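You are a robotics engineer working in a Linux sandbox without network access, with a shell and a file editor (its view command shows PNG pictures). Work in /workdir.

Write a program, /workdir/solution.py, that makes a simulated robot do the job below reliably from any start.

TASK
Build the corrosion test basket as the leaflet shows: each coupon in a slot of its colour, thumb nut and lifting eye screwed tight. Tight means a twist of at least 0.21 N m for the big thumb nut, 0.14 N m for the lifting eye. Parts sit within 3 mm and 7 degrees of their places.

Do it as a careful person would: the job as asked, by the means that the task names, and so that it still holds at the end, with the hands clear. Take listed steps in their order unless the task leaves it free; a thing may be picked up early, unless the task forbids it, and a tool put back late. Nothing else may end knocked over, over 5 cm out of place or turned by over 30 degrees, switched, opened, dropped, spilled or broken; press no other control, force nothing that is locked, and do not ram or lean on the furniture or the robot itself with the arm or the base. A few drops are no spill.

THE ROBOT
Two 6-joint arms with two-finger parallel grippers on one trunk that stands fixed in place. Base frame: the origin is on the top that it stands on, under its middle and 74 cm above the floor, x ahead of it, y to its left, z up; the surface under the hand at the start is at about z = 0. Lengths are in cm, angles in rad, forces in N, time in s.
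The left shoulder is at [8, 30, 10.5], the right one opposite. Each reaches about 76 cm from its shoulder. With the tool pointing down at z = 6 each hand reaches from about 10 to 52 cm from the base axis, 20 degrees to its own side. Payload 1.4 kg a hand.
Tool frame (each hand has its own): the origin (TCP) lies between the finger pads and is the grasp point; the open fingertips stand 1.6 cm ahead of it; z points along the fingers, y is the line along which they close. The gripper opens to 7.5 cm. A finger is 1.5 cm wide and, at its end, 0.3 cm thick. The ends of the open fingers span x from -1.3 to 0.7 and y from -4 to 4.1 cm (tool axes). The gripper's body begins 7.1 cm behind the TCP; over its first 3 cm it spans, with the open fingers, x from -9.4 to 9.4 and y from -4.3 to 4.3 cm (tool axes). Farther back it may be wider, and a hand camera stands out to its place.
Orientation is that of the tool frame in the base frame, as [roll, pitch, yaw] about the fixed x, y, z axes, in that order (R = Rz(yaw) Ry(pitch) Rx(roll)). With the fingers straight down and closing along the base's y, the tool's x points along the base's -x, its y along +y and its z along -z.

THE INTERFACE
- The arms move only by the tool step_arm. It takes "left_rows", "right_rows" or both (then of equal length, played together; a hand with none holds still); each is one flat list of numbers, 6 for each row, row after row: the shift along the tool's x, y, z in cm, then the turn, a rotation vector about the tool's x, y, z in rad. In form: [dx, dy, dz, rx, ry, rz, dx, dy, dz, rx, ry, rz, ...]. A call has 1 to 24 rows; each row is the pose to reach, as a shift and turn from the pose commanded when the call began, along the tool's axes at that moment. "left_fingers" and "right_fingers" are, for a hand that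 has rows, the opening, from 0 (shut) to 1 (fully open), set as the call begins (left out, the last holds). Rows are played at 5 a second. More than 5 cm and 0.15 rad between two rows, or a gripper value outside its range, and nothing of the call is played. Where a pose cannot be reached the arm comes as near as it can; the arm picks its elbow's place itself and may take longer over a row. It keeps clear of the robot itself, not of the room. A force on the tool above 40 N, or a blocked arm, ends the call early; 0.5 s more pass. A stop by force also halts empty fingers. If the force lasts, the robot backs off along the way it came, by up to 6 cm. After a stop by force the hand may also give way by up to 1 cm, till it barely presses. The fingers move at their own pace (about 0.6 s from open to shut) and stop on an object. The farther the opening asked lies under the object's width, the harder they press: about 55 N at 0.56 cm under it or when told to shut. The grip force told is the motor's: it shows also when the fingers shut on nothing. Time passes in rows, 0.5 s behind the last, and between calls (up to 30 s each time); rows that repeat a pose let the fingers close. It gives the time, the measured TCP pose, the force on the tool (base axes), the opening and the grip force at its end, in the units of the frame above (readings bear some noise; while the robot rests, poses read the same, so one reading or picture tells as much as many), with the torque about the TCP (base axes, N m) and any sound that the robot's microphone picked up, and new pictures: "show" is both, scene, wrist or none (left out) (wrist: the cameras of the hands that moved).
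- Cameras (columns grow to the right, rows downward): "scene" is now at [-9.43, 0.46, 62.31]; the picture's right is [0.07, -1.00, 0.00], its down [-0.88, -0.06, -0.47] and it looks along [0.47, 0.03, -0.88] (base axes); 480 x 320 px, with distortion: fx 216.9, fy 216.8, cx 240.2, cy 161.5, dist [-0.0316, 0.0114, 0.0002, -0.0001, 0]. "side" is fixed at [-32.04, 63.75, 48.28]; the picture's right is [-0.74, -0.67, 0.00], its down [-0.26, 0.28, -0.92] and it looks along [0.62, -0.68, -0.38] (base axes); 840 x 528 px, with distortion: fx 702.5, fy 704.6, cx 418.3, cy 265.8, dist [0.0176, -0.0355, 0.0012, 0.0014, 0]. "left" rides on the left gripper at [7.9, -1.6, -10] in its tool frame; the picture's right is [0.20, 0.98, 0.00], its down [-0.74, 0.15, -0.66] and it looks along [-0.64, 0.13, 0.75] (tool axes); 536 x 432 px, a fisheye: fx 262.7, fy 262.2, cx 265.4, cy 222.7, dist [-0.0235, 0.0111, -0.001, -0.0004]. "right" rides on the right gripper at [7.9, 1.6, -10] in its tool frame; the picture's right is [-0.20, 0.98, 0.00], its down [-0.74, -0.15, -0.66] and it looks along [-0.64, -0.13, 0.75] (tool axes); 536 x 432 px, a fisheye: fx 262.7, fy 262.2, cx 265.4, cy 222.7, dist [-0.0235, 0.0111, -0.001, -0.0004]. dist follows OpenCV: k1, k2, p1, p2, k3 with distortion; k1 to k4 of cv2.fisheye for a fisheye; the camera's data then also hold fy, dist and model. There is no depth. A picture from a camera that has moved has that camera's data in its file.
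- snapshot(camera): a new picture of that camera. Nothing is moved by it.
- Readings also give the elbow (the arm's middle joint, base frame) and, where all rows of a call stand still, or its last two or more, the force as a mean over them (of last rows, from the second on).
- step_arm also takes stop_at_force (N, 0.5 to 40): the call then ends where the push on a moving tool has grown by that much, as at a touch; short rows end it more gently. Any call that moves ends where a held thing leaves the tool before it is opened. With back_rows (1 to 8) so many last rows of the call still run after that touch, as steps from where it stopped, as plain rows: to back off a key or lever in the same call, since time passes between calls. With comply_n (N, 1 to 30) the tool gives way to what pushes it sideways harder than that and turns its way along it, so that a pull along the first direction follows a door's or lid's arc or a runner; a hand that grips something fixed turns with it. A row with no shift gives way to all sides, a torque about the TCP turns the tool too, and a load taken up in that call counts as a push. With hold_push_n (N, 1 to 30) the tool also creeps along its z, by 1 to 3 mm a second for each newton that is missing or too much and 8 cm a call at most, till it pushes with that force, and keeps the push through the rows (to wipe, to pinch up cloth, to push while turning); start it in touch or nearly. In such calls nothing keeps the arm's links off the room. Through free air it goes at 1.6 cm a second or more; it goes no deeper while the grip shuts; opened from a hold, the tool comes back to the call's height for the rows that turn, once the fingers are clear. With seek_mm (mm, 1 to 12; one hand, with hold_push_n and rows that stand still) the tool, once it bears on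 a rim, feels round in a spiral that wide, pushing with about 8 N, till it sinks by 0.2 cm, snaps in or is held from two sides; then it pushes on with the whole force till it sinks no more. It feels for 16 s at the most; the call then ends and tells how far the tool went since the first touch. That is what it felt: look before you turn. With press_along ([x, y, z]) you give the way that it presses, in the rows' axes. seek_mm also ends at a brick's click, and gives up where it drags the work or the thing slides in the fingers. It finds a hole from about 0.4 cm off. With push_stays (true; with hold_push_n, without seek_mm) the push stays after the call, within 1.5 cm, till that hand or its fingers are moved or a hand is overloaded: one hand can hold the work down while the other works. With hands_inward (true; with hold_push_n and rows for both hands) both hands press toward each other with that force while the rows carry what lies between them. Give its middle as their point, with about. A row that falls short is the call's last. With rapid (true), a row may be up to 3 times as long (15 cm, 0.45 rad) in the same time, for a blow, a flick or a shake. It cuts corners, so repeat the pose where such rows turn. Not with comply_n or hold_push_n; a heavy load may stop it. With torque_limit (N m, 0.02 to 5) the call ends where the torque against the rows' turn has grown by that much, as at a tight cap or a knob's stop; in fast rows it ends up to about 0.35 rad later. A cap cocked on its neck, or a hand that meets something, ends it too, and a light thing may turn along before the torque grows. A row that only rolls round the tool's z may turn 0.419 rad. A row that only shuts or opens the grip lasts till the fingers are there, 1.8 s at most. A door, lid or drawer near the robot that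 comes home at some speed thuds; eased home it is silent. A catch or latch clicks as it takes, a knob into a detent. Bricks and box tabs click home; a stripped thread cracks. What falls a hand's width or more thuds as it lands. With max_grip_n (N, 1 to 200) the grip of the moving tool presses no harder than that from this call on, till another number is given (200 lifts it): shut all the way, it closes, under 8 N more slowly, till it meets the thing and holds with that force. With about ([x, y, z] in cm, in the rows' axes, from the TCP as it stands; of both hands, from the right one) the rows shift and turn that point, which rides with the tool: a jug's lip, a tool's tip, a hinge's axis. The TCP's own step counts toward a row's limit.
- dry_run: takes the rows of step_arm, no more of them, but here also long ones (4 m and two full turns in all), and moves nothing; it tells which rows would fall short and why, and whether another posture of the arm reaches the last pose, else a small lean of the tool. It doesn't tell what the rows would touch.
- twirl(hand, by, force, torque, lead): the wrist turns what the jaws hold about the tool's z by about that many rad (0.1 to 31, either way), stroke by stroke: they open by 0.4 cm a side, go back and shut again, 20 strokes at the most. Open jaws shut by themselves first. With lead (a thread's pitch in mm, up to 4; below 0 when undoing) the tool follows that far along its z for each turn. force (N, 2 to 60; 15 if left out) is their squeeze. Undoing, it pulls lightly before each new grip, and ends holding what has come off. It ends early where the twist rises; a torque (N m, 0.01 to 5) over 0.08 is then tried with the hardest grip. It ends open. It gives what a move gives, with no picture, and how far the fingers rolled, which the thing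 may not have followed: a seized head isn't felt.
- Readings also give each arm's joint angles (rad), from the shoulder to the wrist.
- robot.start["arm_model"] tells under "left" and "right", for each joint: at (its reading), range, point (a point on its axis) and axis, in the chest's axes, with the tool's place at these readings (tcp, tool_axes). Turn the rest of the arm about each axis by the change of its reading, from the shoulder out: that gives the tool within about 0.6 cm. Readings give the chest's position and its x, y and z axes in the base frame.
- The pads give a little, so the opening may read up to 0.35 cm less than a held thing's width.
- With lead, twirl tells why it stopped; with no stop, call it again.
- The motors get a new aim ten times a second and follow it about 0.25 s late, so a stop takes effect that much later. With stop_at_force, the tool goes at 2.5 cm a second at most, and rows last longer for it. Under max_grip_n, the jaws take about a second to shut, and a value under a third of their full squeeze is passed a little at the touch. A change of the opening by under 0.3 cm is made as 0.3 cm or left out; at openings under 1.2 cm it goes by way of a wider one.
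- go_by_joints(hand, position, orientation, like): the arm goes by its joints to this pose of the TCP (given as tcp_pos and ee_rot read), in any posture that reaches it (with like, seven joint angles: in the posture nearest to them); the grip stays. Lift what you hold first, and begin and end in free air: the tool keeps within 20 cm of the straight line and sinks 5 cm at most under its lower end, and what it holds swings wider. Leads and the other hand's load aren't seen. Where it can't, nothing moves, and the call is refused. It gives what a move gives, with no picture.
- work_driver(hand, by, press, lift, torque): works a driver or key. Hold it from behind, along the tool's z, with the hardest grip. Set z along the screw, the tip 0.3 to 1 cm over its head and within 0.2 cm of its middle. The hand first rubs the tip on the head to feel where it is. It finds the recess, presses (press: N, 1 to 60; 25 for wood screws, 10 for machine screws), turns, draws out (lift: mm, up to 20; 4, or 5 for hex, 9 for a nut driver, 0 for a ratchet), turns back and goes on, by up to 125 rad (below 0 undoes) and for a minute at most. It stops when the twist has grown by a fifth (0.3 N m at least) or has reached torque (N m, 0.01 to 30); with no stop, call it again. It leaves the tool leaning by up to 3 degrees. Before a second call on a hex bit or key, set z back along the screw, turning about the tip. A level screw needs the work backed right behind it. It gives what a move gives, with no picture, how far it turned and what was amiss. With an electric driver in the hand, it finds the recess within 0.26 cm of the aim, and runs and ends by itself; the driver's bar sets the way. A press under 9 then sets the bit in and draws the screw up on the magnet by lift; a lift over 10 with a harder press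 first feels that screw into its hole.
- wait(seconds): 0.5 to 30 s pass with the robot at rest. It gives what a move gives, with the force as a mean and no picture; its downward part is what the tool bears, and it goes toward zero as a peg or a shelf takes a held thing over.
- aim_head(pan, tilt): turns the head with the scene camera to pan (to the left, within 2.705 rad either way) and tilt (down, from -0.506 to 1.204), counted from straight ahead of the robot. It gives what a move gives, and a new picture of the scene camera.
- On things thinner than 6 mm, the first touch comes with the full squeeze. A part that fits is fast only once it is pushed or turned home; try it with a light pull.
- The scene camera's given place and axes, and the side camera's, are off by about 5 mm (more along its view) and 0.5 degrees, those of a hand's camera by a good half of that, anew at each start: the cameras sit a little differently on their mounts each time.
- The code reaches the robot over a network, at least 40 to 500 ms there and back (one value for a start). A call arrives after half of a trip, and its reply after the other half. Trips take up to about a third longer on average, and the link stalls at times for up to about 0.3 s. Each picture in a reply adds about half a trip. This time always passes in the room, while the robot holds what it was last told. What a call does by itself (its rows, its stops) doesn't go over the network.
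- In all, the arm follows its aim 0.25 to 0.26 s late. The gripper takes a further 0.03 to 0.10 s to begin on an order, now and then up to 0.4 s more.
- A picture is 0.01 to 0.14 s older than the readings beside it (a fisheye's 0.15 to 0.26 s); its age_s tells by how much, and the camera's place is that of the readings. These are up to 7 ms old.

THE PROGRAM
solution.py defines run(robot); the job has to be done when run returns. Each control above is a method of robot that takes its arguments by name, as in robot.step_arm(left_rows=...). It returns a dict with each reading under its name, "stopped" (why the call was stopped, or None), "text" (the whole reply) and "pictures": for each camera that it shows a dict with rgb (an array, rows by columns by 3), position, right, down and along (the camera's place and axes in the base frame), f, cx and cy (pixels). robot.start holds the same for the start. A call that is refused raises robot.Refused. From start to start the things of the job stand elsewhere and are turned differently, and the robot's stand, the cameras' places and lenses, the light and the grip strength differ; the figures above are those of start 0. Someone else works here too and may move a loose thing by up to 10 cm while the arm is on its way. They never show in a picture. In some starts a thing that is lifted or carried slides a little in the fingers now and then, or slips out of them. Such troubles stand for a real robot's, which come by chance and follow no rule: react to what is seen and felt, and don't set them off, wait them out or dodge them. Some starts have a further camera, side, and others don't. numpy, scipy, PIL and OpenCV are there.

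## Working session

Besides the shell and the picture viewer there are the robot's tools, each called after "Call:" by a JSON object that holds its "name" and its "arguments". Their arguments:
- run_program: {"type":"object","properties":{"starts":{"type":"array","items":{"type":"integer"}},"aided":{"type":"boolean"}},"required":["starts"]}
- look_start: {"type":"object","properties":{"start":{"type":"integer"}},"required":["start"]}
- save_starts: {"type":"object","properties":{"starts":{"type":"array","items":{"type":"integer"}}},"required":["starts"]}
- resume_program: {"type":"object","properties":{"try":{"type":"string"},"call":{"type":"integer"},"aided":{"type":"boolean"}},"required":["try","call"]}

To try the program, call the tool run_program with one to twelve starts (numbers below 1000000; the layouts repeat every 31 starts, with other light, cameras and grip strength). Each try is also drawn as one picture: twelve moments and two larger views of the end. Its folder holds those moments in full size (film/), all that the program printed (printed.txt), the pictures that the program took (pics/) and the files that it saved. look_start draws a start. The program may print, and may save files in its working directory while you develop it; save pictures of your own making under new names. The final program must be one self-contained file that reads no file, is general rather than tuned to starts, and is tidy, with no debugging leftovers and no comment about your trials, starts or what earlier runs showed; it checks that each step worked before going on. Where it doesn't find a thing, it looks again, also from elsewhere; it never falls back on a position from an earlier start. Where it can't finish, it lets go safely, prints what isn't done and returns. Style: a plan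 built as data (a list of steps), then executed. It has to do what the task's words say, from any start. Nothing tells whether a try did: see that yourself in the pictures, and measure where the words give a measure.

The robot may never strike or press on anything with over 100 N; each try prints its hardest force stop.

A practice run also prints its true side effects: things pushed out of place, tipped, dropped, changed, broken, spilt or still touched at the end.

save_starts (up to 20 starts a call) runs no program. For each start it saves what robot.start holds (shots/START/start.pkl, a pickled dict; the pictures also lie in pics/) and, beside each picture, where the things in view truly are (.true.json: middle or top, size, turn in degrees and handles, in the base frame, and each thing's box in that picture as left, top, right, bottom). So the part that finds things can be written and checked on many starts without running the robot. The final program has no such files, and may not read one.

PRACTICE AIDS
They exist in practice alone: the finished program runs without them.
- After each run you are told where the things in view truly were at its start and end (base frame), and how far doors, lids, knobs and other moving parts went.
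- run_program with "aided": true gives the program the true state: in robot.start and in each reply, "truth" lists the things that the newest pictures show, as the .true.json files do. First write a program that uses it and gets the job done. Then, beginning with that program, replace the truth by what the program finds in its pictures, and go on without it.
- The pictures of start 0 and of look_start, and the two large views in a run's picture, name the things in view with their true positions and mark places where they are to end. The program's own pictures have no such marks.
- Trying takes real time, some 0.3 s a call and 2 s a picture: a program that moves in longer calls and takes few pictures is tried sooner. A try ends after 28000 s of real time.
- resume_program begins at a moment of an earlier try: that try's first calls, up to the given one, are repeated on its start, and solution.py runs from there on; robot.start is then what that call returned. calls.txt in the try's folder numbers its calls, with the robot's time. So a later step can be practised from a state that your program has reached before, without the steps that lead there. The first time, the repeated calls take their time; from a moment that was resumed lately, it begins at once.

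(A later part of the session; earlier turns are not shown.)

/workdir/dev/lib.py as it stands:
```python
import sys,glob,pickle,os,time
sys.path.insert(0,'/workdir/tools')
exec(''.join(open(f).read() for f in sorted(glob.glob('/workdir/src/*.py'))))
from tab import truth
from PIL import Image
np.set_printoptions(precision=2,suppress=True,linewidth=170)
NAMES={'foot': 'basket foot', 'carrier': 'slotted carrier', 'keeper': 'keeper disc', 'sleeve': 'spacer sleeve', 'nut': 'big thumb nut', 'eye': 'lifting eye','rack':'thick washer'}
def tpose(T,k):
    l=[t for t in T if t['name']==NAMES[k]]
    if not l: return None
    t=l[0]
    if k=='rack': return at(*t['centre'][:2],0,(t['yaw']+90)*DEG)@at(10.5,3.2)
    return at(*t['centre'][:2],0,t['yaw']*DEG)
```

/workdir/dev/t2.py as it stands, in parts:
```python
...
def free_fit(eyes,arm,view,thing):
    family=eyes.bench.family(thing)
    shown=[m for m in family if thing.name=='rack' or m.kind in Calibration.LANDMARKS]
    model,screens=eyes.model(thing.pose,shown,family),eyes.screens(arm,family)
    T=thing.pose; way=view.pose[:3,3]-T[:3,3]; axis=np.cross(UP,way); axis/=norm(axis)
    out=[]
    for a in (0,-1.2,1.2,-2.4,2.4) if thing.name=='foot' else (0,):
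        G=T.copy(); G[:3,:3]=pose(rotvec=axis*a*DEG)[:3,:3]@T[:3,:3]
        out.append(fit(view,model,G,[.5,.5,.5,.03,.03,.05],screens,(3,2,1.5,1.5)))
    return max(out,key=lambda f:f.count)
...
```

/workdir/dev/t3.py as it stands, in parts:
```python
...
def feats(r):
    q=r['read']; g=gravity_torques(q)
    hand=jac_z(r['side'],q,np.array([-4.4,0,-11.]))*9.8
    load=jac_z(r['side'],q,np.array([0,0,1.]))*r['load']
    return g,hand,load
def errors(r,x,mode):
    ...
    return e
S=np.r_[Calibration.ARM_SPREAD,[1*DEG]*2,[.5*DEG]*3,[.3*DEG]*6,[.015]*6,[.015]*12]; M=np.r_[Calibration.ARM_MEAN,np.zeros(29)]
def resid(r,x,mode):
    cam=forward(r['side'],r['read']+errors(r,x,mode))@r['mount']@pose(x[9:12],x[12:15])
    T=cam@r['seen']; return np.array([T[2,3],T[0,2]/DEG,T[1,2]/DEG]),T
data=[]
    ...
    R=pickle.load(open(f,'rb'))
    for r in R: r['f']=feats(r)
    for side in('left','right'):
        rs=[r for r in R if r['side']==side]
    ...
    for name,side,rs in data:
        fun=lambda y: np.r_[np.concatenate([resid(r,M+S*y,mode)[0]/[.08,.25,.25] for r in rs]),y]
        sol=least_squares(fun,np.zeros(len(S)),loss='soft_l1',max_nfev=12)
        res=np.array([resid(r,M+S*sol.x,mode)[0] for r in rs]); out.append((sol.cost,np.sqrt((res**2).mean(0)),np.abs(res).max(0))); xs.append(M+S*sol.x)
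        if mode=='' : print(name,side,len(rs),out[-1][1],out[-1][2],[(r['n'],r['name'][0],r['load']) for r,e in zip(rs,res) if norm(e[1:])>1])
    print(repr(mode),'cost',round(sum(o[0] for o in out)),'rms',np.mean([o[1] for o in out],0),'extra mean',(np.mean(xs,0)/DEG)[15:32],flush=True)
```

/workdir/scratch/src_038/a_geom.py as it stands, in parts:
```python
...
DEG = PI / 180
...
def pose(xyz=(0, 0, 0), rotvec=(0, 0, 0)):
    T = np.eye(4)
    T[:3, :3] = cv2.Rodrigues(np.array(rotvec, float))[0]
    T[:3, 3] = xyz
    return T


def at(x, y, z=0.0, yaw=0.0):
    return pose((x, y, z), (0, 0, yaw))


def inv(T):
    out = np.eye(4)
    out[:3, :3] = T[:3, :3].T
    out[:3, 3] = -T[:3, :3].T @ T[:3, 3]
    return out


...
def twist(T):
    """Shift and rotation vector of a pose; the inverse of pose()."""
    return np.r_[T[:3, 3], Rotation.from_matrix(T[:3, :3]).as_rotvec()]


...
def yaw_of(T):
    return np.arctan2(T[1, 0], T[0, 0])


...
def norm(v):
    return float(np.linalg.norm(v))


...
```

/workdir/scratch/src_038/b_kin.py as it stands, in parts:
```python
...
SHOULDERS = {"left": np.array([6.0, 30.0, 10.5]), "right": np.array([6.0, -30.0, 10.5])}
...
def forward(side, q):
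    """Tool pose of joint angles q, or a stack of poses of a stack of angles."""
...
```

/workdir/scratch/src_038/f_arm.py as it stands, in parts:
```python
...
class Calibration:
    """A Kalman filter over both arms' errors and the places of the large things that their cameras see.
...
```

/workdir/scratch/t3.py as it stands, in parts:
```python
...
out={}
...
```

```bash
cd /workdir && sed -i "s/for a in (0,-1.2,1.2,-2.4,2.4) if thing.name=='foot' else (0,):/for a in (0,):/" dev/t2.py && (python3 dev/t2.py '038_start15[0-3]' '038_start139' '038_start147' '037_start13[0356]' & python3 dev/t2.py '038_start15[4-7]' '038_start14[89]' '037_start14[0-3]'; wait) >/dev/null 2>&1; sed -n 1,43p src/b_kin.py; python3 - <<'EOF'
s=open('/workdir/dev/t3.py').read()
s=s.replace("np.r_[Calibration.ARM_SPREAD,[1*DEG]*2,[.5*DEG]*3,[.3*DEG]*6,[.015]*6,[.015]*12]; M=np.r_[Calibration.ARM_MEAN,np.zeros(29)]",
"np.r_[Calibration.ARM_SPREAD,[1*DEG]*2,[.5*DEG]*3,[.3*DEG]*6,[.015]*6,[.015]*12,[.3]*3,[.01]*2,.01,[.2]*3,[.01]*2]; M=np.r_[Calibration.ARM_MEAN,np.zeros(40)]")
s=s.replace("""    T=cam@r['seen']; return np.array([T[2,3],T[0,2]/DEG,T[1,2]/DEG]),T""",
"""    seen=r['seen'].copy()
    if 'base' in mode: cam=pose(SHOULDERS[r['side']]+x[44:47],[*x[47:49],0])@pose(-SHOULDERS[r['side']])@cam
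    if 'scale' in mode: seen[2,3]*=1+x[49]
    if 'flange' in mode:
        q=r['read']+errors(r,x,mode); F=forward(r['side'],q); F0=forward(r['side'],q*[1,1,1,1,1,0]); cam=F0@pose(x[50:53],[*x[53:55],0])@inv(F0)@cam
    T=cam@seen; G=at(*T[:2,3],0,yaw_of(T))
    if r['true'] is not None: G[:2,3]=r['true'][:2,3]
    d=twist(inv(T)@G); return d,T""")
s=s.replace("    for r in R: r['f']=feats(r)","""    for r in R:
        r['f']=feats(r); C=np.linalg.inv(r['info']+1e-3*np.eye(6))+Calibration.PLAY; r['W']=np.linalg.cholesky(np.linalg.inv(C)).T""")
s=s.replace("resid(r,M+S*y,mode)[0]/[.08,.25,.25]","r['W']@resid(r,M+S*y,mode)[0]").replace("res=np.array([resid(r,M+S*sol.x,mode)[0] for r in rs]);","res=np.array([resid(r,M+S*sol.x,mode)[0]/[1,1,1,DEG,DEG,DEG] for r in rs])[:,:5];")
s=s.replace("if mode=='' : print(name,side,len(rs),out[-1][1],out[-1][2],[(r['n'],r['name'][0],r['load']) for r,e in zip(rs,res) if norm(e[1:])>1])","if name=='start151': print(name,side,len(rs),round(sol.cost),out[-1][1],out[-1][2])")
s=s.replace("'extra mean',(np.mean(xs,0)/DEG)[15:32]","'mean/sd',[(i,round(float(np.mean(xs,0)[i]/S[i]),1),round(float(np.std(xs,0)[i]/S[i]),1)) for i in range(15,len(S)) if np.std(xs,0)[i]/S[i]>.01]")
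s=s.replace("max_nfev=12","max_nfev=6")
open('/workdir/dev/t3.py','w').write(s)
EOF
(timeout 550 python3 dev/t3.py '' base scale > scratch/o1.txt & timeout 550 python3 dev/t3.py flange gain lag > scratch/o2.txt; wait); cat scratch/o1.txt scratch/o2.txt
```

```text
# ---------------------------------------------------------------- the arms' build
# Joint angles here: turn, shoulder, elbow, wrist pitch, wrist swing, roll.

SHOULDERS = {"left": np.array([6.0, 30.0, 10.5]), "right": np.array([6.0, -30.0, 10.5])}
UPPER_ARM, FOREARM, FOREARM_BEND, WRIST = 26.4, np.hypot(24.5, 6.0), np.arctan2(6.0, 24.5), 7.4
WRIST_TO_TCP = np.array([4.4, 0.0, 16.63])
POINT_DOWN = np.diag([-1.0, 1.0, -1.0])
JOINT_LOW = np.array([-2.4, -1.0, 0.5, -1.536, -1.45, -2.059])
JOINT_HIGH = np.array([2.4, 2.0, 3.0, 1.536, 1.45, 2.059])
JOINT_LEVERS = np.array([45, 45, 40, 25, 20, 14])


def forward(side, q):
    """Tool pose of joint angles q, or a stack of poses of a stack of angles."""
    turn, shoulder, elbow, wrist, swing, roll = np.asarray(q, float).T
    pitch = shoulder + elbow + wrist - PI
    fore = shoulder + elbow - FOREARM_BEND
    out = 2 + UPPER_ARM * np.sin(shoulder) + FOREARM * np.sin(fore) - WRIST * np.sin(pitch)
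    up = UPPER_ARM * np.cos(shoulder) + FOREARM * np.cos(fore) - WRIST * np.cos(pitch)
    R = Rotation.from_euler("ZYX", np.stack([turn, pitch, swing], -1)).as_matrix()
    R = R @ Rotation.from_rotvec(roll[..., None] * UP).as_matrix() @ POINT_DOWN
    T = np.zeros(R.shape[:-2] + (4, 4))
    T[..., :3, :3], T[..., 3, 3] = R, 1
    T[..., :3, 3] = SHOULDERS[side] + np.stack([out * np.cos(turn), out * np.sin(turn), up], -1) + R @ WRIST_TO_TCP
    return T


def inverse(side, T):
    """Joint angles of a tool pose or a stack of them, limits aside. Beyond its length the arm is stretched out."""
    x, y, z = np.moveaxis(T[..., :3, 3] - T[..., :3, :3] @ WRIST_TO_TCP - SHOULDERS[side], -1, 0)
    turn = np.arctan2(y, x)
    M, c, s = T[..., :3, :3] @ POINT_DOWN, np.cos(turn)[..., None], np.sin(turn)[..., None]
    ahead, aside = c * M[..., 0, :] + s * M[..., 1, :], c * M[..., 1, :] - s * M[..., 0, :]
    pitch, roll = np.arctan2(ahead[..., 2], M[..., 2, 2]), np.arctan2(aside[..., 0], aside[..., 1])
    swing = np.arcsin(np.clip(-aside[..., 2], -1, 1))
    out, up = np.hypot(x, y) - 2 + WRIST * np.sin(pitch), z + WRIST * np.cos(pitch)
    span = np.hypot(out, up)
    corner = lambda a, b, opposite: np.arccos(np.clip((a * a + b * b - opposite ** 2) / (2 * a * b), -1, 1))
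    shoulder = np.arctan2(out, up) - corner(UPPER_ARM, span, FOREARM)
    elbow = PI + FOREARM_BEND - corner(UPPER_ARM, FOREARM, span)
    return np.stack([turn, shoulder, elbow, PI + pitch - shoulder - elbow, swing, roll], -1)


start151 left 43 218 [0.23 0.1  0.2  0.36 0.34] [0.47 0.23 0.52 1.12 1.05]
start151 right 15 66 [0.11 0.13 0.19 0.31 0.28] [0.26 0.23 0.35 0.99 0.58]
'' cost 3786 rms [0.14 0.15 0.16 0.36 0.36] mean/sd []
start151 left 43 168 [0.08 0.09 0.22 0.33 0.41] [0.18 0.17 0.46 0.73 0.73]
start151 right 15 31 [0.06 0.04 0.04 0.33 0.21] [0.12 0.1  0.13 0.96 0.34]
'base' cost 3097 rms [0.13 0.14 0.12 0.32 0.31] mean/sd [(44, -0.1, 0.5), (45, -0.0, 0.5), (46, -0.2, 0.5), (47, -0.1, 0.4), (48, -0.8, 0.6)]
start151 left 43 192 [0.18 0.12 0.16 0.37 0.33] [0.45 0.32 0.45 1.15 1.06]
start151 right 15 58 [0.08 0.1  0.18 0.31 0.28] [0.19 0.2  0.34 1.04 0.57]
'scale' cost 3726 rms [0.13 0.15 0.15 0.36 0.36] mean/sd [(49, -0.3, 0.7)]
start151 left 43 193 [0.14 0.08 0.21 0.42 0.31] [0.39 0.19 0.52 1.16 0.8 ]
start151 right 15 51 [0.08 0.11 0.14 0.31 0.25] [0.15 0.25 0.38 1.01 0.48]
'flange' cost 3475 rms [0.13 0.14 0.15 0.35 0.33] mean/sd [(50, 0.3, 1.4), (51, 0.0, 0.5), (52, -0.1, 0.4), (53, 0.1, 0.4), (54, 0.0, 0.9)]
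start151 left 43 198 [0.16 0.11 0.19 0.37 0.39] [0.39 0.24 0.51 1.25 0.97]
start151 right 15 60 [0.08 0.08 0.19 0.3  0.32] [0.24 0.17 0.33 0.58 0.51]
'gain' cost 3498 rms [0.12 0.13 0.15 0.36 0.36] mean/sd [(26, 0.2, 0.5), (27, -0.0, 0.3), (28, 0.1, 0.2), (29, 0.2, 0.3), (30, -0.2, 0.3), (31, 0.0, 0.2)]
start151 left 43 212 [0.15 0.12 0.19 0.35 0.47] [0.34 0.24 0.61 1.16 1.24]
start151 right 15 58 [0.09 0.11 0.18 0.31 0.26] [0.2  0.19 0.31 1.06 0.52]
'lag' cost 3651 rms [0.13 0.15 0.15 0.35 0.35] mean/sd [(20, -0.0, 0.2), (21, -0.1, 0.4), (22, -0.1, 0.3), (23, -0.0, 0.2), (24, -0.0, 0.2), (25, -0.1, 0.2)]
```

```bash
cd /workdir && cat > dev/t6.py <<'EOF'
exec(open('/workdir/dev/t3.py').read().split("for mode in (sys")[0])
name,side,rs=[d for d in data if d[0]=='start151' and d[1]=='left'][0]
bad=[r for r in rs if r['load']==3.3]; good=[r for r in rs if r['load']!=3.3]
for mode in ('','base','base,flange','base,gain','base,load','base,w5,load','base,bl'):
    fun=lambda y: np.r_[np.concatenate([r['W']@resid(r,M+S*y,mode)[0] for r in good]),y]
    sol=least_squares(fun,np.zeros(len(S)),loss='soft_l1',max_nfev=8); x=M+S*sol.x
    print(mode,round(sol.cost),[(resid(r,x,mode)[0]/[1,1,1,DEG,DEG,DEG]).round(2) for r in bad[1:2]],(x[:9]/DEG).round(1),x[44:47],x[47:49]/DEG)
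EOF
python3 dev/t6.py; sed -i "s/if 'base' in mode: cam=pose(SHOULDERS\[r\['side'\]\]+x\[44:47\],/if 'base' in mode: cam=pose(SHOULDERS[r['side']]+x[44:47]*([0,0,0] if 'tilt' in mode else [0,0,1] if 'zz' in mode else 1),/" dev/t3.py; (timeout 550 python3 dev/t3.py base,tilt base,zz base,load > scratch/o1.txt & timeout 550 python3 dev/t3.py base,flange base,gain base,lag  > scratch/o2.txt; wait); cat scratch/o1.txt scratch/o2.txt | grep -v "^start"
```

```text
 112 [array([0.37, 0.33, 0.17, 0.22, 0.97, 0.  ])] [ 0.2 -1.1  0.1 -0.5  0.8  4.2  0.2  0.2  0.9] [0. 0. 0.] [0. 0.]
base 46 [array([0.04, 0.1 , 0.32, 1.02, 1.27, 0.01])] [ 0.7  0.6 -0.1  0.  -0.1  4.6  0.1  0.1  0.2] [-0.14  0.08 -0.44] [ 0.16 -1.6 ]
base,flange 44 [array([0.01, 0.06, 0.34, 1.02, 1.29, 0.01])] [ 0.7  0.4 -0.2 -0.2 -0.2  4.7  0.1  0.2  0.2] [-0.19  0.14 -0.44] [ 0.14 -1.67]
base,gain 43 [array([0.05, 0.17, 0.22, 1.22, 1.52, 0.02])] [ 0.9  0.4  0.1 -0.2 -0.1  4.6  0.1  0.1  0.4] [-0.12  0.09 -0.26] [ 0.13 -1.64]
base,load 45 [array([-0.04,  0.13,  0.38,  1.09,  1.45,  0.01])] [ 0.7  0.6 -0.2  0.  -0.1  4.6  0.1  0.1  0.2] [-0.14  0.08 -0.43] [ 0.16 -1.61]
base,w5,load 45 [array([-0.07,  0.09,  0.4 ,  1.  ,  1.5 ,  0.01])] [ 0.7  0.6 -0.2  0.  -0.1  4.6  0.1  0.1  0.2] [-0.13  0.08 -0.41] [ 0.13 -1.64]
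base,bl 45 [array([-0.  ,  0.1 ,  0.32,  0.99,  1.35,  0.01])] [ 0.7  0.7 -0.2 -0.  -0.1  4.6  0.1  0.1  0.2] [-0.14  0.1  -0.39] [ 0.1  -1.64]
'base,tilt' cost 3296 rms [0.14 0.14 0.12 0.32 0.33] mean/sd [(47, -0.0, 0.5), (48, -0.8, 0.6)]
'base,zz' cost 3196 rms [0.13 0.14 0.12 0.32 0.31] mean/sd [(46, -0.3, 0.6), (47, -0.0, 0.5), (48, -0.8, 0.6)]
'base,load' cost 3072 rms [0.12 0.13 0.12 0.31 0.31] mean/sd [(44, -0.2, 0.6), (45, -0.0, 0.6), (46, -0.2, 0.5), (47, -0.1, 0.5), (48, -0.8, 0.6)]
'base,flange' cost 2968 rms [0.12 0.14 0.11 0.32 0.3 ] mean/sd [(44, -0.2, 0.5), (45, -0.0, 0.5), (46, -0.2, 0.4), (47, -0.1, 0.5), (48, -0.8, 0.6), (50, 0.1, 0.6), (51, -0.0, 0.3), (52, -0.1, 0.3), (53, 0.0, 0.3), (54, 0.1, 0.8)]
'base,gain' cost 3056 rms [0.12 0.13 0.11 0.33 0.33] mean/sd [(26, 0.1, 0.4), (27, -0.1, 0.2), (28, 0.1, 0.2), (29, 0.1, 0.2), (30, -0.2, 0.2), (31, 0.0, 0.2), (44, -0.2, 0.5), (45, 0.0, 0.4), (46, -0.1, 0.4), (47, -0.1, 0.4), (48, -0.7, 0.6)]
'base,lag' cost 3090 rms [0.12 0.14 0.11 0.32 0.33] mean/sd [(20, -0.1, 0.2), (21, -0.1, 0.3), (22, -0.1, 0.2), (23, -0.0, 0.2), (24, -0.0, 0.1), (25, -0.0, 0.1), (44, -0.2, 0.6), (45, -0.0, 0.5), (46, -0.1, 0.4), (47, -0.1, 0.4), (48, -0.7, 0.7)]
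```

```bash
cd /workdir && cat > dev/t7.py <<'EOF'
exec(open('/workdir/dev/t3.py').read().split("for mode in (sys")[0])
S[47:49]=.02; S[44:47]=.5
mode='base'
for name,side,rs in data[int(sys.argv[1])::2]:
    rs=[r for r in rs if r['load']!=3.3]
    idx=np.r_[0:15,44:49]
    def full(y): x=M.copy(); x[idx]+=S[idx]*y; return x
    fun=lambda y: np.r_[np.concatenate([r['W']@resid(r,full(y),mode)[0] for r in rs]),y]
    sol=least_squares(fun,np.zeros(len(idx)),loss='soft_l1',max_nfev=8); x=full(sol.x)
    sd=np.sqrt(np.diag(np.linalg.inv(sol.jac.T@sol.jac)))*S[idx]
    print(name,side[0],len(rs),round(sol.cost),(x[:9]/DEG).round(1),x[44:47],x[47:49]/DEG,'+-',sd[15:18],sd[18:]/DEG)
EOF
(python3 dev/t7.py 0 > scratch/o1.txt & python3 dev/t7.py 1 > scratch/o2.txt; wait); sort scratch/o1.txt scratch/o2.txt
```

```text
start130 l 21 25 [ 0.3  0.1 -0.2  1.6 -1.7 -1.   0.   0.1  0.3] [ 0.72  0.08 -0.25] [ 0.1  -0.26] +- [0.25 0.18 0.2 ] [0.22 0.19]
start130 r 22 36 [-0.5 -0.2  1.4  1.6 -0.7  0.1  0.1  0.1  0.2] [ 0.5   0.1  -0.01] [ 0.05 -1.07] +- [0.56 0.24 0.34] [0.13 0.11]
start133 r 35 47 [ 0.1 -0.2 -0.1  1.3 -1.   1.8  0.1  0.1  0.2] [ 0.52  0.37 -0.32] [-0.08 -0.91] +- [0.24 0.14 0.24] [0.11 0.11]
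start135 l 17 16 [ 0.5 -0.2 -0.1  0.9 -1.   0.9  0.   0.1  0.5] [ 0.37  0.12 -0.09] [ 0.31 -0.45] +- [0.29 0.27 0.22] [0.24 0.25]
start135 r 27 60 [ 0.  -0.2 -0.2 -2.   1.4  2.2  0.   0.1  0.1] [-0.4  -0.27 -0.12] [-0.26 -0.08] +- [0.36 0.26 0.28] [0.13 0.15]
start136 r 36 67 [ 0.6 -0.5 -0.5 -1.4  1.6  1.3  0.1  0.1  0.7] [-0.38 -0.29 -0.18] [-0.55 -0.6 ] +- [0.42 0.32 0.24] [0.07 0.09]
start139 l 16 28 [0.4 0.1 0.1 0.7 0.4 1.8 0.  0.1 0.3] [ 0.12  0.08 -0.19] [ 0.27 -0.77] +- [0.34 0.19 0.19] [0.29 0.24]
start139 r 26 35 [-1.   0.   0.6  0.3  1.9  1.7  0.   0.1  0.3] [ 0.23  0.05 -0.14] [-0.18 -1.08] +- [0.43 0.19 0.3 ] [0.16 0.12]
start140 r 37 98 [ 0.6 -0.6 -0.5 -0.6 -0.5 -3.2  0.1  0.1  0.7] [-0.22 -0.17 -0.03] [-0.02 -0.78] +- [0.43 0.21 0.29] [0.07 0.09]
start141 l 13 15 [ 0.8 -0.1 -0.1  0.5 -0.9 -0.1  0.   0.   0.4] [-0.07  0.11 -0.1 ] [ 0.83 -0.48] +- [0.33 0.2  0.2 ] [0.32 0.26]
start141 r 29 90 [-2.3  0.5  0.9  3.1  0.1  2.   0.   0.1  0.6] [0.55 0.4  0.54] [-0.29 -0.42] +- [0.78 0.29 0.49] [0.11 0.11]
start142 l 16 22 [-1.9 -0.1 -0.1 -3.1  1.2 -0.3  0.   0.1  0.4] [-0.47 -0.03 -0.29] [-0.19 -0.56] +- [0.63 0.24 0.2 ] [0.2  0.16]
start142 r 24 44 [ 1.6 -0.8 -0.8 -2.5  0.9 -1.3  0.1  0.1  0.6] [-0.39 -0.41 -0.44] [-0.15 -0.63] +- [0.64 0.22 0.42] [0.16 0.13]
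start143 l 34 88 [-0.3 -0.7 -0.1 -0.8 -0.4 -0.8  0.   0.1  0.6] [-0.21  0.04 -0.16] [-0.12 -0.24] +- [0.15 0.21 0.23] [0.14 0.14]
start147 l 25 64 [ 2.2  0.1  0.7  2.1 -2.1  2.   0.   0.1  0.7] [0.66 0.25 0.1 ] [ 0.75 -0.58] +- [0.52 0.27 0.23] [0.23 0.18]
start147 r 20 64 [ 1.3 -0.5 -0.5 -0.3 -4.  -3.8  0.   0.1  0.5] [-0.21  0.12 -0.07] [-0.02 -0.23] +- [0.46 0.22 0.31] [0.21 0.15]
start148 l 23 32 [-0.2  0.   0.2 -0.2  1.6  0.7  0.   0.1  0.6] [ 0.05 -0.17 -0.01] [-0.02 -0.65] +- [0.32 0.19 0.2 ] [0.24 0.19]
start148 r 24 60 [-0.6  0.3  0.6  1.4 -1.8  5.8  0.   0.1  0.7] [0.22 0.41 0.04] [-0.22 -0.71] +- [0.47 0.21 0.34] [0.19 0.13]
start149 l 14 22 [ 1.   0.1  0.2 -0.9 -2.3 -1.9  0.   0.   0.4] [-0.33 -0.06 -0.  ] [ 0.4  -0.87] +- [0.26 0.13 0.25] [0.3  0.19]
start149 r 28 50 [-0.3 -0.2  0.9  2.6 -2.2  1.   0.   0.1  0.5] [ 0.99  0.27 -0.2 ] [-0.63 -0.99] +- [0.35 0.15 0.3 ] [0.15 0.12]
start150 l 31 91 [-0.5 -0.7 -0.4 -0.8  0.4 -0.5  0.1  0.1  0.7] [-0.2   0.02 -0.11] [ 0.13 -0.54] +- [0.2  0.19 0.17] [0.18 0.17]
start151 l 31 44 [ 0.7  0.6 -0.2  0.1 -0.1  4.6  0.1  0.1  0.2] [-0.15  0.07 -0.47] [ 0.16 -1.63] +- [0.24 0.23 0.17] [0.15 0.13]
start151 r 15 24 [ 0.   0.6  0.2 -0.8  0.5  3.9  0.   0.1  1. ] [ 0.06  0.15 -0.05] [-0.   -1.22] +- [0.4  0.24 0.31] [0.27 0.19]
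start152 l 17 35 [-0.8 -0.1 -0.5 -2.2  0.  -0.6  0.1  0.1  0.5] [-0.53  0.08 -0.31] [ 0.53 -1.17] +- [0.32 0.23 0.25] [0.26 0.23]
start152 r 25 38 [ 0.  -0.1 -0.4 -1.1  1.6 -1.2  0.1  0.1  0.8] [-0.24 -0.4  -0.3 ] [-0.47 -0.92] +- [0.32 0.16 0.27] [0.1 0.1]
start153 l 34 42 [ 0.2  0.2  0.3 -1.7 -0.3  1.4  0.   0.1 -0.2] [-0.67 -0.05 -0.28] [ 0.05 -1.04] +- [0.2  0.23 0.19] [0.14 0.13]
start153 r 13 46 [ 1.4 -1.3 -0.9 -2.8  0.3 -0.2  0.1  0.1  0.6] [-0.56 -0.5  -0.47] [-0.22 -0.45] +- [0.67 0.44 0.37] [0.23 0.21]
start154 l 28 33 [ 0.5  0.1 -0.3 -1.3 -1.   0.4  0.   0.   0.1] [-0.7   0.07 -0.35] [ 0.34 -0.82] +- [0.1  0.13 0.2 ] [0.13 0.13]
start154 r 17 39 [-0.6  0.1  0.2  0.9  0.3  1.3  0.1  0.1  0.7] [ 0.08 -0.04  0.15] [-0.59 -1.23] +- [0.44 0.26 0.3 ] [0.19 0.16]
start155 l 12 17 [ 0.5  0.   0.4  2.7  0.4 -1.5  0.   0.1  0.7] [1.11 0.19 0.03] [ 0.1  -0.04] +- [0.33 0.16 0.27] [0.43 0.33]
start155 r 31 44 [-0.4 -0.4 -0.1 -0.6  2.4 -0.2  0.   0.1  0.7] [-0.06 -0.26 -0.07] [-0.44 -0.67] +- [0.34 0.18 0.26] [0.11 0.1 ]
start156 l 29 48 [-1.6 -0.7 -0.6 -2.   2.  -3.5  0.   0.   0.4] [-0.61 -0.03 -0.17] [0.22 0.05] +- [0.24 0.25 0.24] [0.18 0.17]
start156 r 15 53 [ 1.1 -0.7 -0.7 -2.  -0.5 -1.6  0.1  0.1  0.6] [-0.27 -0.27 -0.29] [-0.66 -0.8 ] +- [0.49 0.28 0.26] [0.19 0.14]
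start157 l 14 32 [ 0.4  0.   0.4 -2.  -1.9 -1.1  0.   0.1  0.2] [-0.47  0.35  0.01] [ 0.5  -1.02] +- [0.13 0.15 0.2 ] [0.25 0.21]
start157 r 29 66 [ 0.6 -0.4 -1.  -1.3  1.8  0.5  0.1  0.   0.6] [-0.33 -0.22 -0.03] [-0.32 -1.18] +- [0.45 0.21 0.33] [0.14 0.12]
```

```bash
cd /workdir && grep -n "forward(\|inverse(\|slots\[" src/*.py | grep -v "^src/b_kin" | cut -c1-170; sed -n 1,60p src/a_geom.py | grep -n "def pose" -A10; grep -n "forward\|inverse\|slots" dev/harness.py dev/trace.py dev/slip.py dev/res.py dev/r4.py | cut -c1-160
```

```text
src/f_arm.py:24:        x = (self.state if state is None else state)[self.slots[side]]
src/f_arm.py:28:        x = (self.state if state is None else state)[self.slots[side]]
src/f_arm.py:32:        x, y, yaw = (self.state if state is None else state)[self.slots[name]]
src/f_arm.py:37:        slot = self.slots[name]
src/f_arm.py:44:        slot = self.slots[side][:6]
src/f_arm.py:81:        self.mount = inv(forward(side, self.read)) @ View(robot.start["pictures"][side]).pose
src/f_arm.py:90:        self.read = inverse(self.side, T)
src/f_arm.py:101:        return forward(self.side, self.joints)
src/f_arm.py:105:        return forward(self.side, q) @ self.mount @ self.calibration.mount_error(self.side, state)
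src/f_arm.py:119:        q = self.reading_for(inverse(self.side, T))
src/f_arm.py:128:        return inverse(self.side, T)
src/f_arm.py:134:            poses = forward(self.side, rows)
src/f_arm.py:148:            chunk, back = rows[first:first + 24], inv(forward(self.side, self.aim))
src/f_arm.py:149:            flat = [float(x) for T in forward(self.side, chunk) for x in twist(back @ T)]
src/f_arm.py:164:        heights = forward(self.side, (path[:, None] + 1e-4 * np.eye(7, 6)).reshape(-1, 6))[:, 2, 3].reshape(-1, 7)
src/g_bench.py:99:        ends = forward(arm.side, [first, last])
src/g_bench.py:104:            poses = forward(arm.side, np.linspace(a, b, count))
src/g_bench.py:115:                    return [inverse(arm.side, raised)]
src/g_bench.py:122:            return [inverse(arm.side, T)] if arm.slack(T) > 0.05 else []
src/g_bench.py:189:            self.travel(arm, forward(arm.side, PARKED * [1 if arm.side == "left" else -1, 1, 1, 1, 1, 1]), widest=3.0)
src/i_sight.py:77:        return found.share > 0.7 and calibration.update(predict, calibration.slots[arm.side][9:],
src/i_sight.py:83:        slots = np.r_[calibration.slots[arm.side], calibration.slots.get(landmark, ())].astype(int)
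src/i_sight.py:117:                                           np.r_[calibration.slots[arm.side], calibration.slots[name]],
20:def pose(xyz=(0, 0, 0), rotvec=(0, 0, 0)):
21-    T = np.eye(4)
22-    T[:3, :3] = cv2.Rodrigues(np.array(rotvec, float))[0]
23-    T[:3, 3] = xyz
24-    return T
25-
26-
27-def at(x, y, z=0.0, yaw=0.0):
28-    return pose((x, y, z), (0, 0, yaw))
29-
30-
```

```bash
cd /workdir && ls && wc -l src/* && diff -rq src scratch/src_038; cat tools/build.sh; cat src/f_arm.py
```

```text
dev
pics
runs
scratch
shots
solution.py
src
start0
tools
    90 src/a_geom.py
    83 src/b_kin.py
   162 src/c_vision.py
    65 src/d_fit.py
   285 src/e1_parts.py
   128 src/e2_survey.py
    81 src/e3_fallen.py
   210 src/f_arm.py
   192 src/g_bench.py
   342 src/h_plan.py
   221 src/i_sight.py
   456 src/j_skills.py
    45 src/k_job.py
  2360 total
#!/bin/bash
# build.sh [dev files...]
cd /workdir; python3 - <<'PY'
import glob
open('solution.py', 'w').write('\n\n\n'.join(open(p).read().strip('\n') for p in sorted(glob.glob('src/*.py'))) + '\n')
PY
if [ $# -gt 0 ]; then cat dev/harness.py "$@" >> solution.py; fi
python3 -c "import ast;ast.parse(open('/workdir/solution.py').read())"
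# ---------------------------------------------------------------- calibration and motion

class Trouble(Exception):
    """A step did not work out."""


class Calibration:
    """A Kalman filter over both arms' errors and the places of the large things that their cameras see.

    An arm has six joint offsets, three joint compliances and six errors of its camera's mount."""

    ARM_SPREAD = np.r_[[1.5 * DEG] * 6, 0.1 * DEG, 0.15 * DEG, 0.6 * DEG, 0.16, 0.16, 0.32, [0.004] * 3]
    ARM_MEAN = np.r_[[0] * 6, 0.08 * DEG, 0.1 * DEG, 0.7 * DEG, [0] * 6]
    PLAY = np.diag(np.square([0.09, 0.09, 0.07, 0.003, 0.003, 0.003]))
    LANDMARKS = ("foot", "carrier", "keeper", "rack")

    def __init__(self):
        self.slots = {"left": np.arange(15), "right": np.arange(15, 30)}
        self.slots.update({name: 30 + 3 * i + np.arange(3) for i, name in enumerate(self.LANDMARKS)})
        self.state = np.r_[self.ARM_MEAN, self.ARM_MEAN, np.zeros(12)]
        self.covariance = np.diag(np.r_[self.ARM_SPREAD, self.ARM_SPREAD, np.ones(12)] ** 2)

    def joint_errors(self, side, q, state=None):
        x = (self.state if state is None else state)[self.slots[side]]
        return x[:6] + (x[6:9] * gravity_torques(q)) @ np.eye(6)[1:4]

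    def mount_error(self, side, state=None):
        x = (self.state if state is None else state)[self.slots[side]]
        return pose(x[9:12], x[12:])

    def landmark(self, name, state=None):
        x, y, yaw = (self.state if state is None else state)[self.slots[name]]
        return at(x, y, 0, yaw)

    def put(self, name, T, spread=(1.0, 1.0, 0.3)):
        """Starts afresh with a landmark that is new or has moved."""
        slot = self.slots[name]
        self.state[slot] = T[0, 3], T[1, 3], yaw_of(T)
        self.covariance[slot, :] = self.covariance[:, slot] = 0
        self.covariance[slot, slot] = np.square(spread)

    def doubt(self, side):
        """Takes an arm's joint offsets to be as little known as at first."""
        slot = self.slots[side][:6]
        self.covariance[slot, slot] += self.ARM_SPREAD[:6] ** 2

    def jacobian(self, predict, slots):
        back, J = inv(predict(self.state)), np.zeros((6, len(self.state)))
        for i in slots:
            J[:, i] = twist(back @ predict(self.state + 1e-5 * (np.arange(len(self.state)) == i))) / 1e-5
        return J

    def update(self, predict, slots, seen, information, noise, gate=60.0):
        """Takes in that the pose predict(state) was seen; False, and no change, where the two cannot agree."""
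        noise = np.linalg.inv(information + 1e-3 * np.eye(6)) + noise
        before = self.state
        for _ in range(2):
            J = self.jacobian(predict, slots)
            surprise = twist(inv(predict(self.state)) @ seen) + J @ (self.state - before)
            expected = J @ self.covariance @ J.T + noise
            gain = self.covariance @ J.T @ np.linalg.inv(expected)
            self.state = before + gain @ surprise
        if surprise @ np.linalg.solve(expected, surprise) > gate:
            self.state = before
            return False
        self.covariance = self.covariance - gain @ expected @ gain.T
        return True


class Arm:
    """One arm. Poses given to it and told by it are true ones: the calibration is applied here."""

    FRICTION = np.array([5, 9, 10, 10, 9, 6]) * 1e-3
    DITHER = np.array([5, 10, -12, 12, 10, 8]) * 1e-3
    STIFFNESS = np.array([80, 80, 80, 10, 10, 10])
    OPEN = 7.5

    def __init__(self, robot, side, calibration):
        self.robot, self.side, self.calibration = robot, side, calibration
        self.take_in(robot.start)
        self.mount = inv(forward(side, self.read)) @ View(robot.start["pictures"][side]).pose
        self.aim, self.aim_known = self.read, False
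        self.droop, self.load, self.parked = np.zeros(6), 0.0, False
        self.handle, self.shunned = None, []

    def take_in(self, reply):
        T = np.eye(4)
        T[:3, :3] = Rotation.from_euler("xyz", reply[self.side + "_ee_rot"]).as_matrix()
        T[:3, 3] = reply[self.side + "_tcp_pos"]
        self.read = inverse(self.side, T)
        self.gap = reply[self.side + "_finger_gap"]
        self.force = np.array(reply[self.side + "_ft_force"])
        self.torque = np.array(reply[self.side + "_wrist_torque"])

    @property
    def joints(self):
        return self.read + self.calibration.joint_errors(self.side, self.read)

    @property
    def pose(self):
        return forward(self.side, self.joints)

    def camera(self, state=None):
        q = self.read + self.calibration.joint_errors(self.side, self.read, state)
        return forward(self.side, q) @ self.mount @ self.calibration.mount_error(self.side, state)

    def look(self):
        view = View(self.robot.snapshot(camera=self.side)["pictures"][self.side])
        view.pose = self.camera()
        return view

    def reading_for(self, q):
        return q - self.calibration.joint_errors(self.side, q)

    def slack(self, T):
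        """How far the joints stay inside their limits at tool pose T, or a stack of poses.

        It is below zero out of reach, and next to none near a posture that the arm has failed to get to."""
        q = self.reading_for(inverse(self.side, T))
        slack = np.minimum(q - JOINT_LOW, JOINT_HIGH - q).min(-1)
        for other in self.shunned:
            slack = np.minimum(slack, np.maximum(np.linalg.norm((q - other) * JOINT_LEVERS, axis=-1) / 10 - 0.5, 0.01))
        return slack

    def solve(self, T):
        if self.slack(T) < -0.02:
            raise Trouble(f"the {self.side} arm cannot reach a pose")
        return inverse(self.side, T)

    def rows_to(self, start, end, turn):
        """Joint angles from start to end, in steps that are short enough for a row each."""
        rows = np.array([start, end])
        while True:
            poses = forward(self.side, rows)
            steps = np.array([twist(inv(A) @ B) for A, B in zip(poses, poses[1:])])
            if (np.linalg.norm(steps.reshape(-1, 2, 3), axis=2) < [4.5, turn]).all():
                return list(rows[1:])
            rows = np.linspace(start, end, len(rows) + 1)

    def play(self, commands, opening=None, **options):
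        """Sends joint commands as rows."""
        commands = np.r_[[self.aim], np.clip(commands, JOINT_LOW + 0.002, JOINT_HIGH - 0.002)]
        turn = 0.4 if options.get("rapid") else 0.135
        rows = [row for start, end in zip(commands, commands[1:]) for row in self.rows_to(start, end, turn)]
        if opening is not None:
            options[self.side + "_fingers"] = float(np.clip(opening / self.OPEN, 0, 1))
        for first in range(0, len(rows), 24):
            chunk, back = rows[first:first + 24], inv(forward(self.side, self.aim))
            flat = [float(x) for T in forward(self.side, chunk) for x in twist(back @ T)]
            try:
                reply = self.robot.step_arm(**{self.side + "_rows": flat}, **options)
            except self.robot.Refused as refusal:
                raise Trouble(f"a move of the {self.side} arm was refused: {refusal}") from refusal
            self.take_in(reply)
            self.aim = chunk[-1]
            if reply["stopped"] or "out of reach" in reply["text"]:
                self.shunned += [] if reply["stopped"] else [commands[-1]]
                self.aim, self.aim_known = self.read, False
                raise Trouble(f"the {self.side} arm was stopped: {reply['stopped'] or 'out of reach'}")

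    def command_for(self, path, push=0.0):
        """The joint commands under which the arm, with its load and a downward push, rests at these true angles."""
        path = np.atleast_2d(path)
        heights = forward(self.side, (path[:, None] + 1e-4 * np.eye(7, 6)).reshape(-1, 6))[:, 2, 3].reshape(-1, 7)
        sag = (self.load - push) * (heights[:, :6] - heights[:, 6:]) / 1e-4 / 100 / self.STIFFNESS
        return self.reading_for(path) + sag + self.droop

    def follow(self, path, push=0.0, **options):
        """Goes through true joint angles, leading each joint by what its friction holds back."""
        wanted = self.command_for(path, push)
        led = wanted + self.FRICTION * np.clip(np.diff(np.r_[[self.joints], path], axis=0) / 0.001, -1, 1)
        self.play(np.r_[led, led[-1:], wanted[-1:]], **options)

    def straight(self, T, start=None, pace=1.5, **options):
        """Moves the tool along a straight line, pace cm a row."""
        start = self.pose if start is None else start
        step = twist(inv(start) @ T)
        count = int(max(norm(step[:3]) / pace, norm(step[3:]) / (0.05 * pace))) + 1
        self.follow([self.solve(between(start, T, (i + 1) / count)) for i in range(count)], **options)

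    def rub(self, T):
        """Circles closely about a pose, pushing down lightly."""
        self.follow([self.solve(moved(T, polar(0.15 * (i < 12), i * PI / 3))) for i in range(13)], push=1.6)

    def miss(self, T, point):
        """How far a point that rides with the tool is from where tool pose T would have it."""
        return apply(self.pose, point) - apply(T, point)

    def settle(self, T, point=AXIS, within=0.12, tries=2):
        """Shakes the joints out of their friction, ever less, until the point is where tool pose T has it."""
        wanted = self.solve(T)
        for _ in range(tries + (not self.aim_known)):
            askew = norm(twist(inv(T) @ self.pose)[3:])
            if self.aim_known and norm(self.miss(T, point) * [1, 1, 0.5]) < within and askew < 0.2 * within:
                return
            shakes = [size * (-1) ** i * self.DITHER for i, size in enumerate(np.linspace(2.4, 0.6, 7))] + [0]
            self.play([self.command_for(wanted)[0] + shake for shake in shakes])
            if self.aim_known:
                self.droop = np.clip(self.droop + 0.6 * (wanted - self.joints), -0.04, 0.04)
            else:
                self.aim, self.aim_known, self.droop = self.read, True, np.zeros(6)

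    def twisting(self):
        """The clockwise torque that the hand exerts: the mean of the reading and of what the roll joint's lag tells."""
        return (self.torque[2] + (self.read[5] - self.aim[5] - self.FRICTION[5]) * self.STIFFNESS[5]) / 2

    def fingers(self, opening, force=200, rows=3):
        self.play([self.aim] * rows, opening, max_grip_n=force)
```

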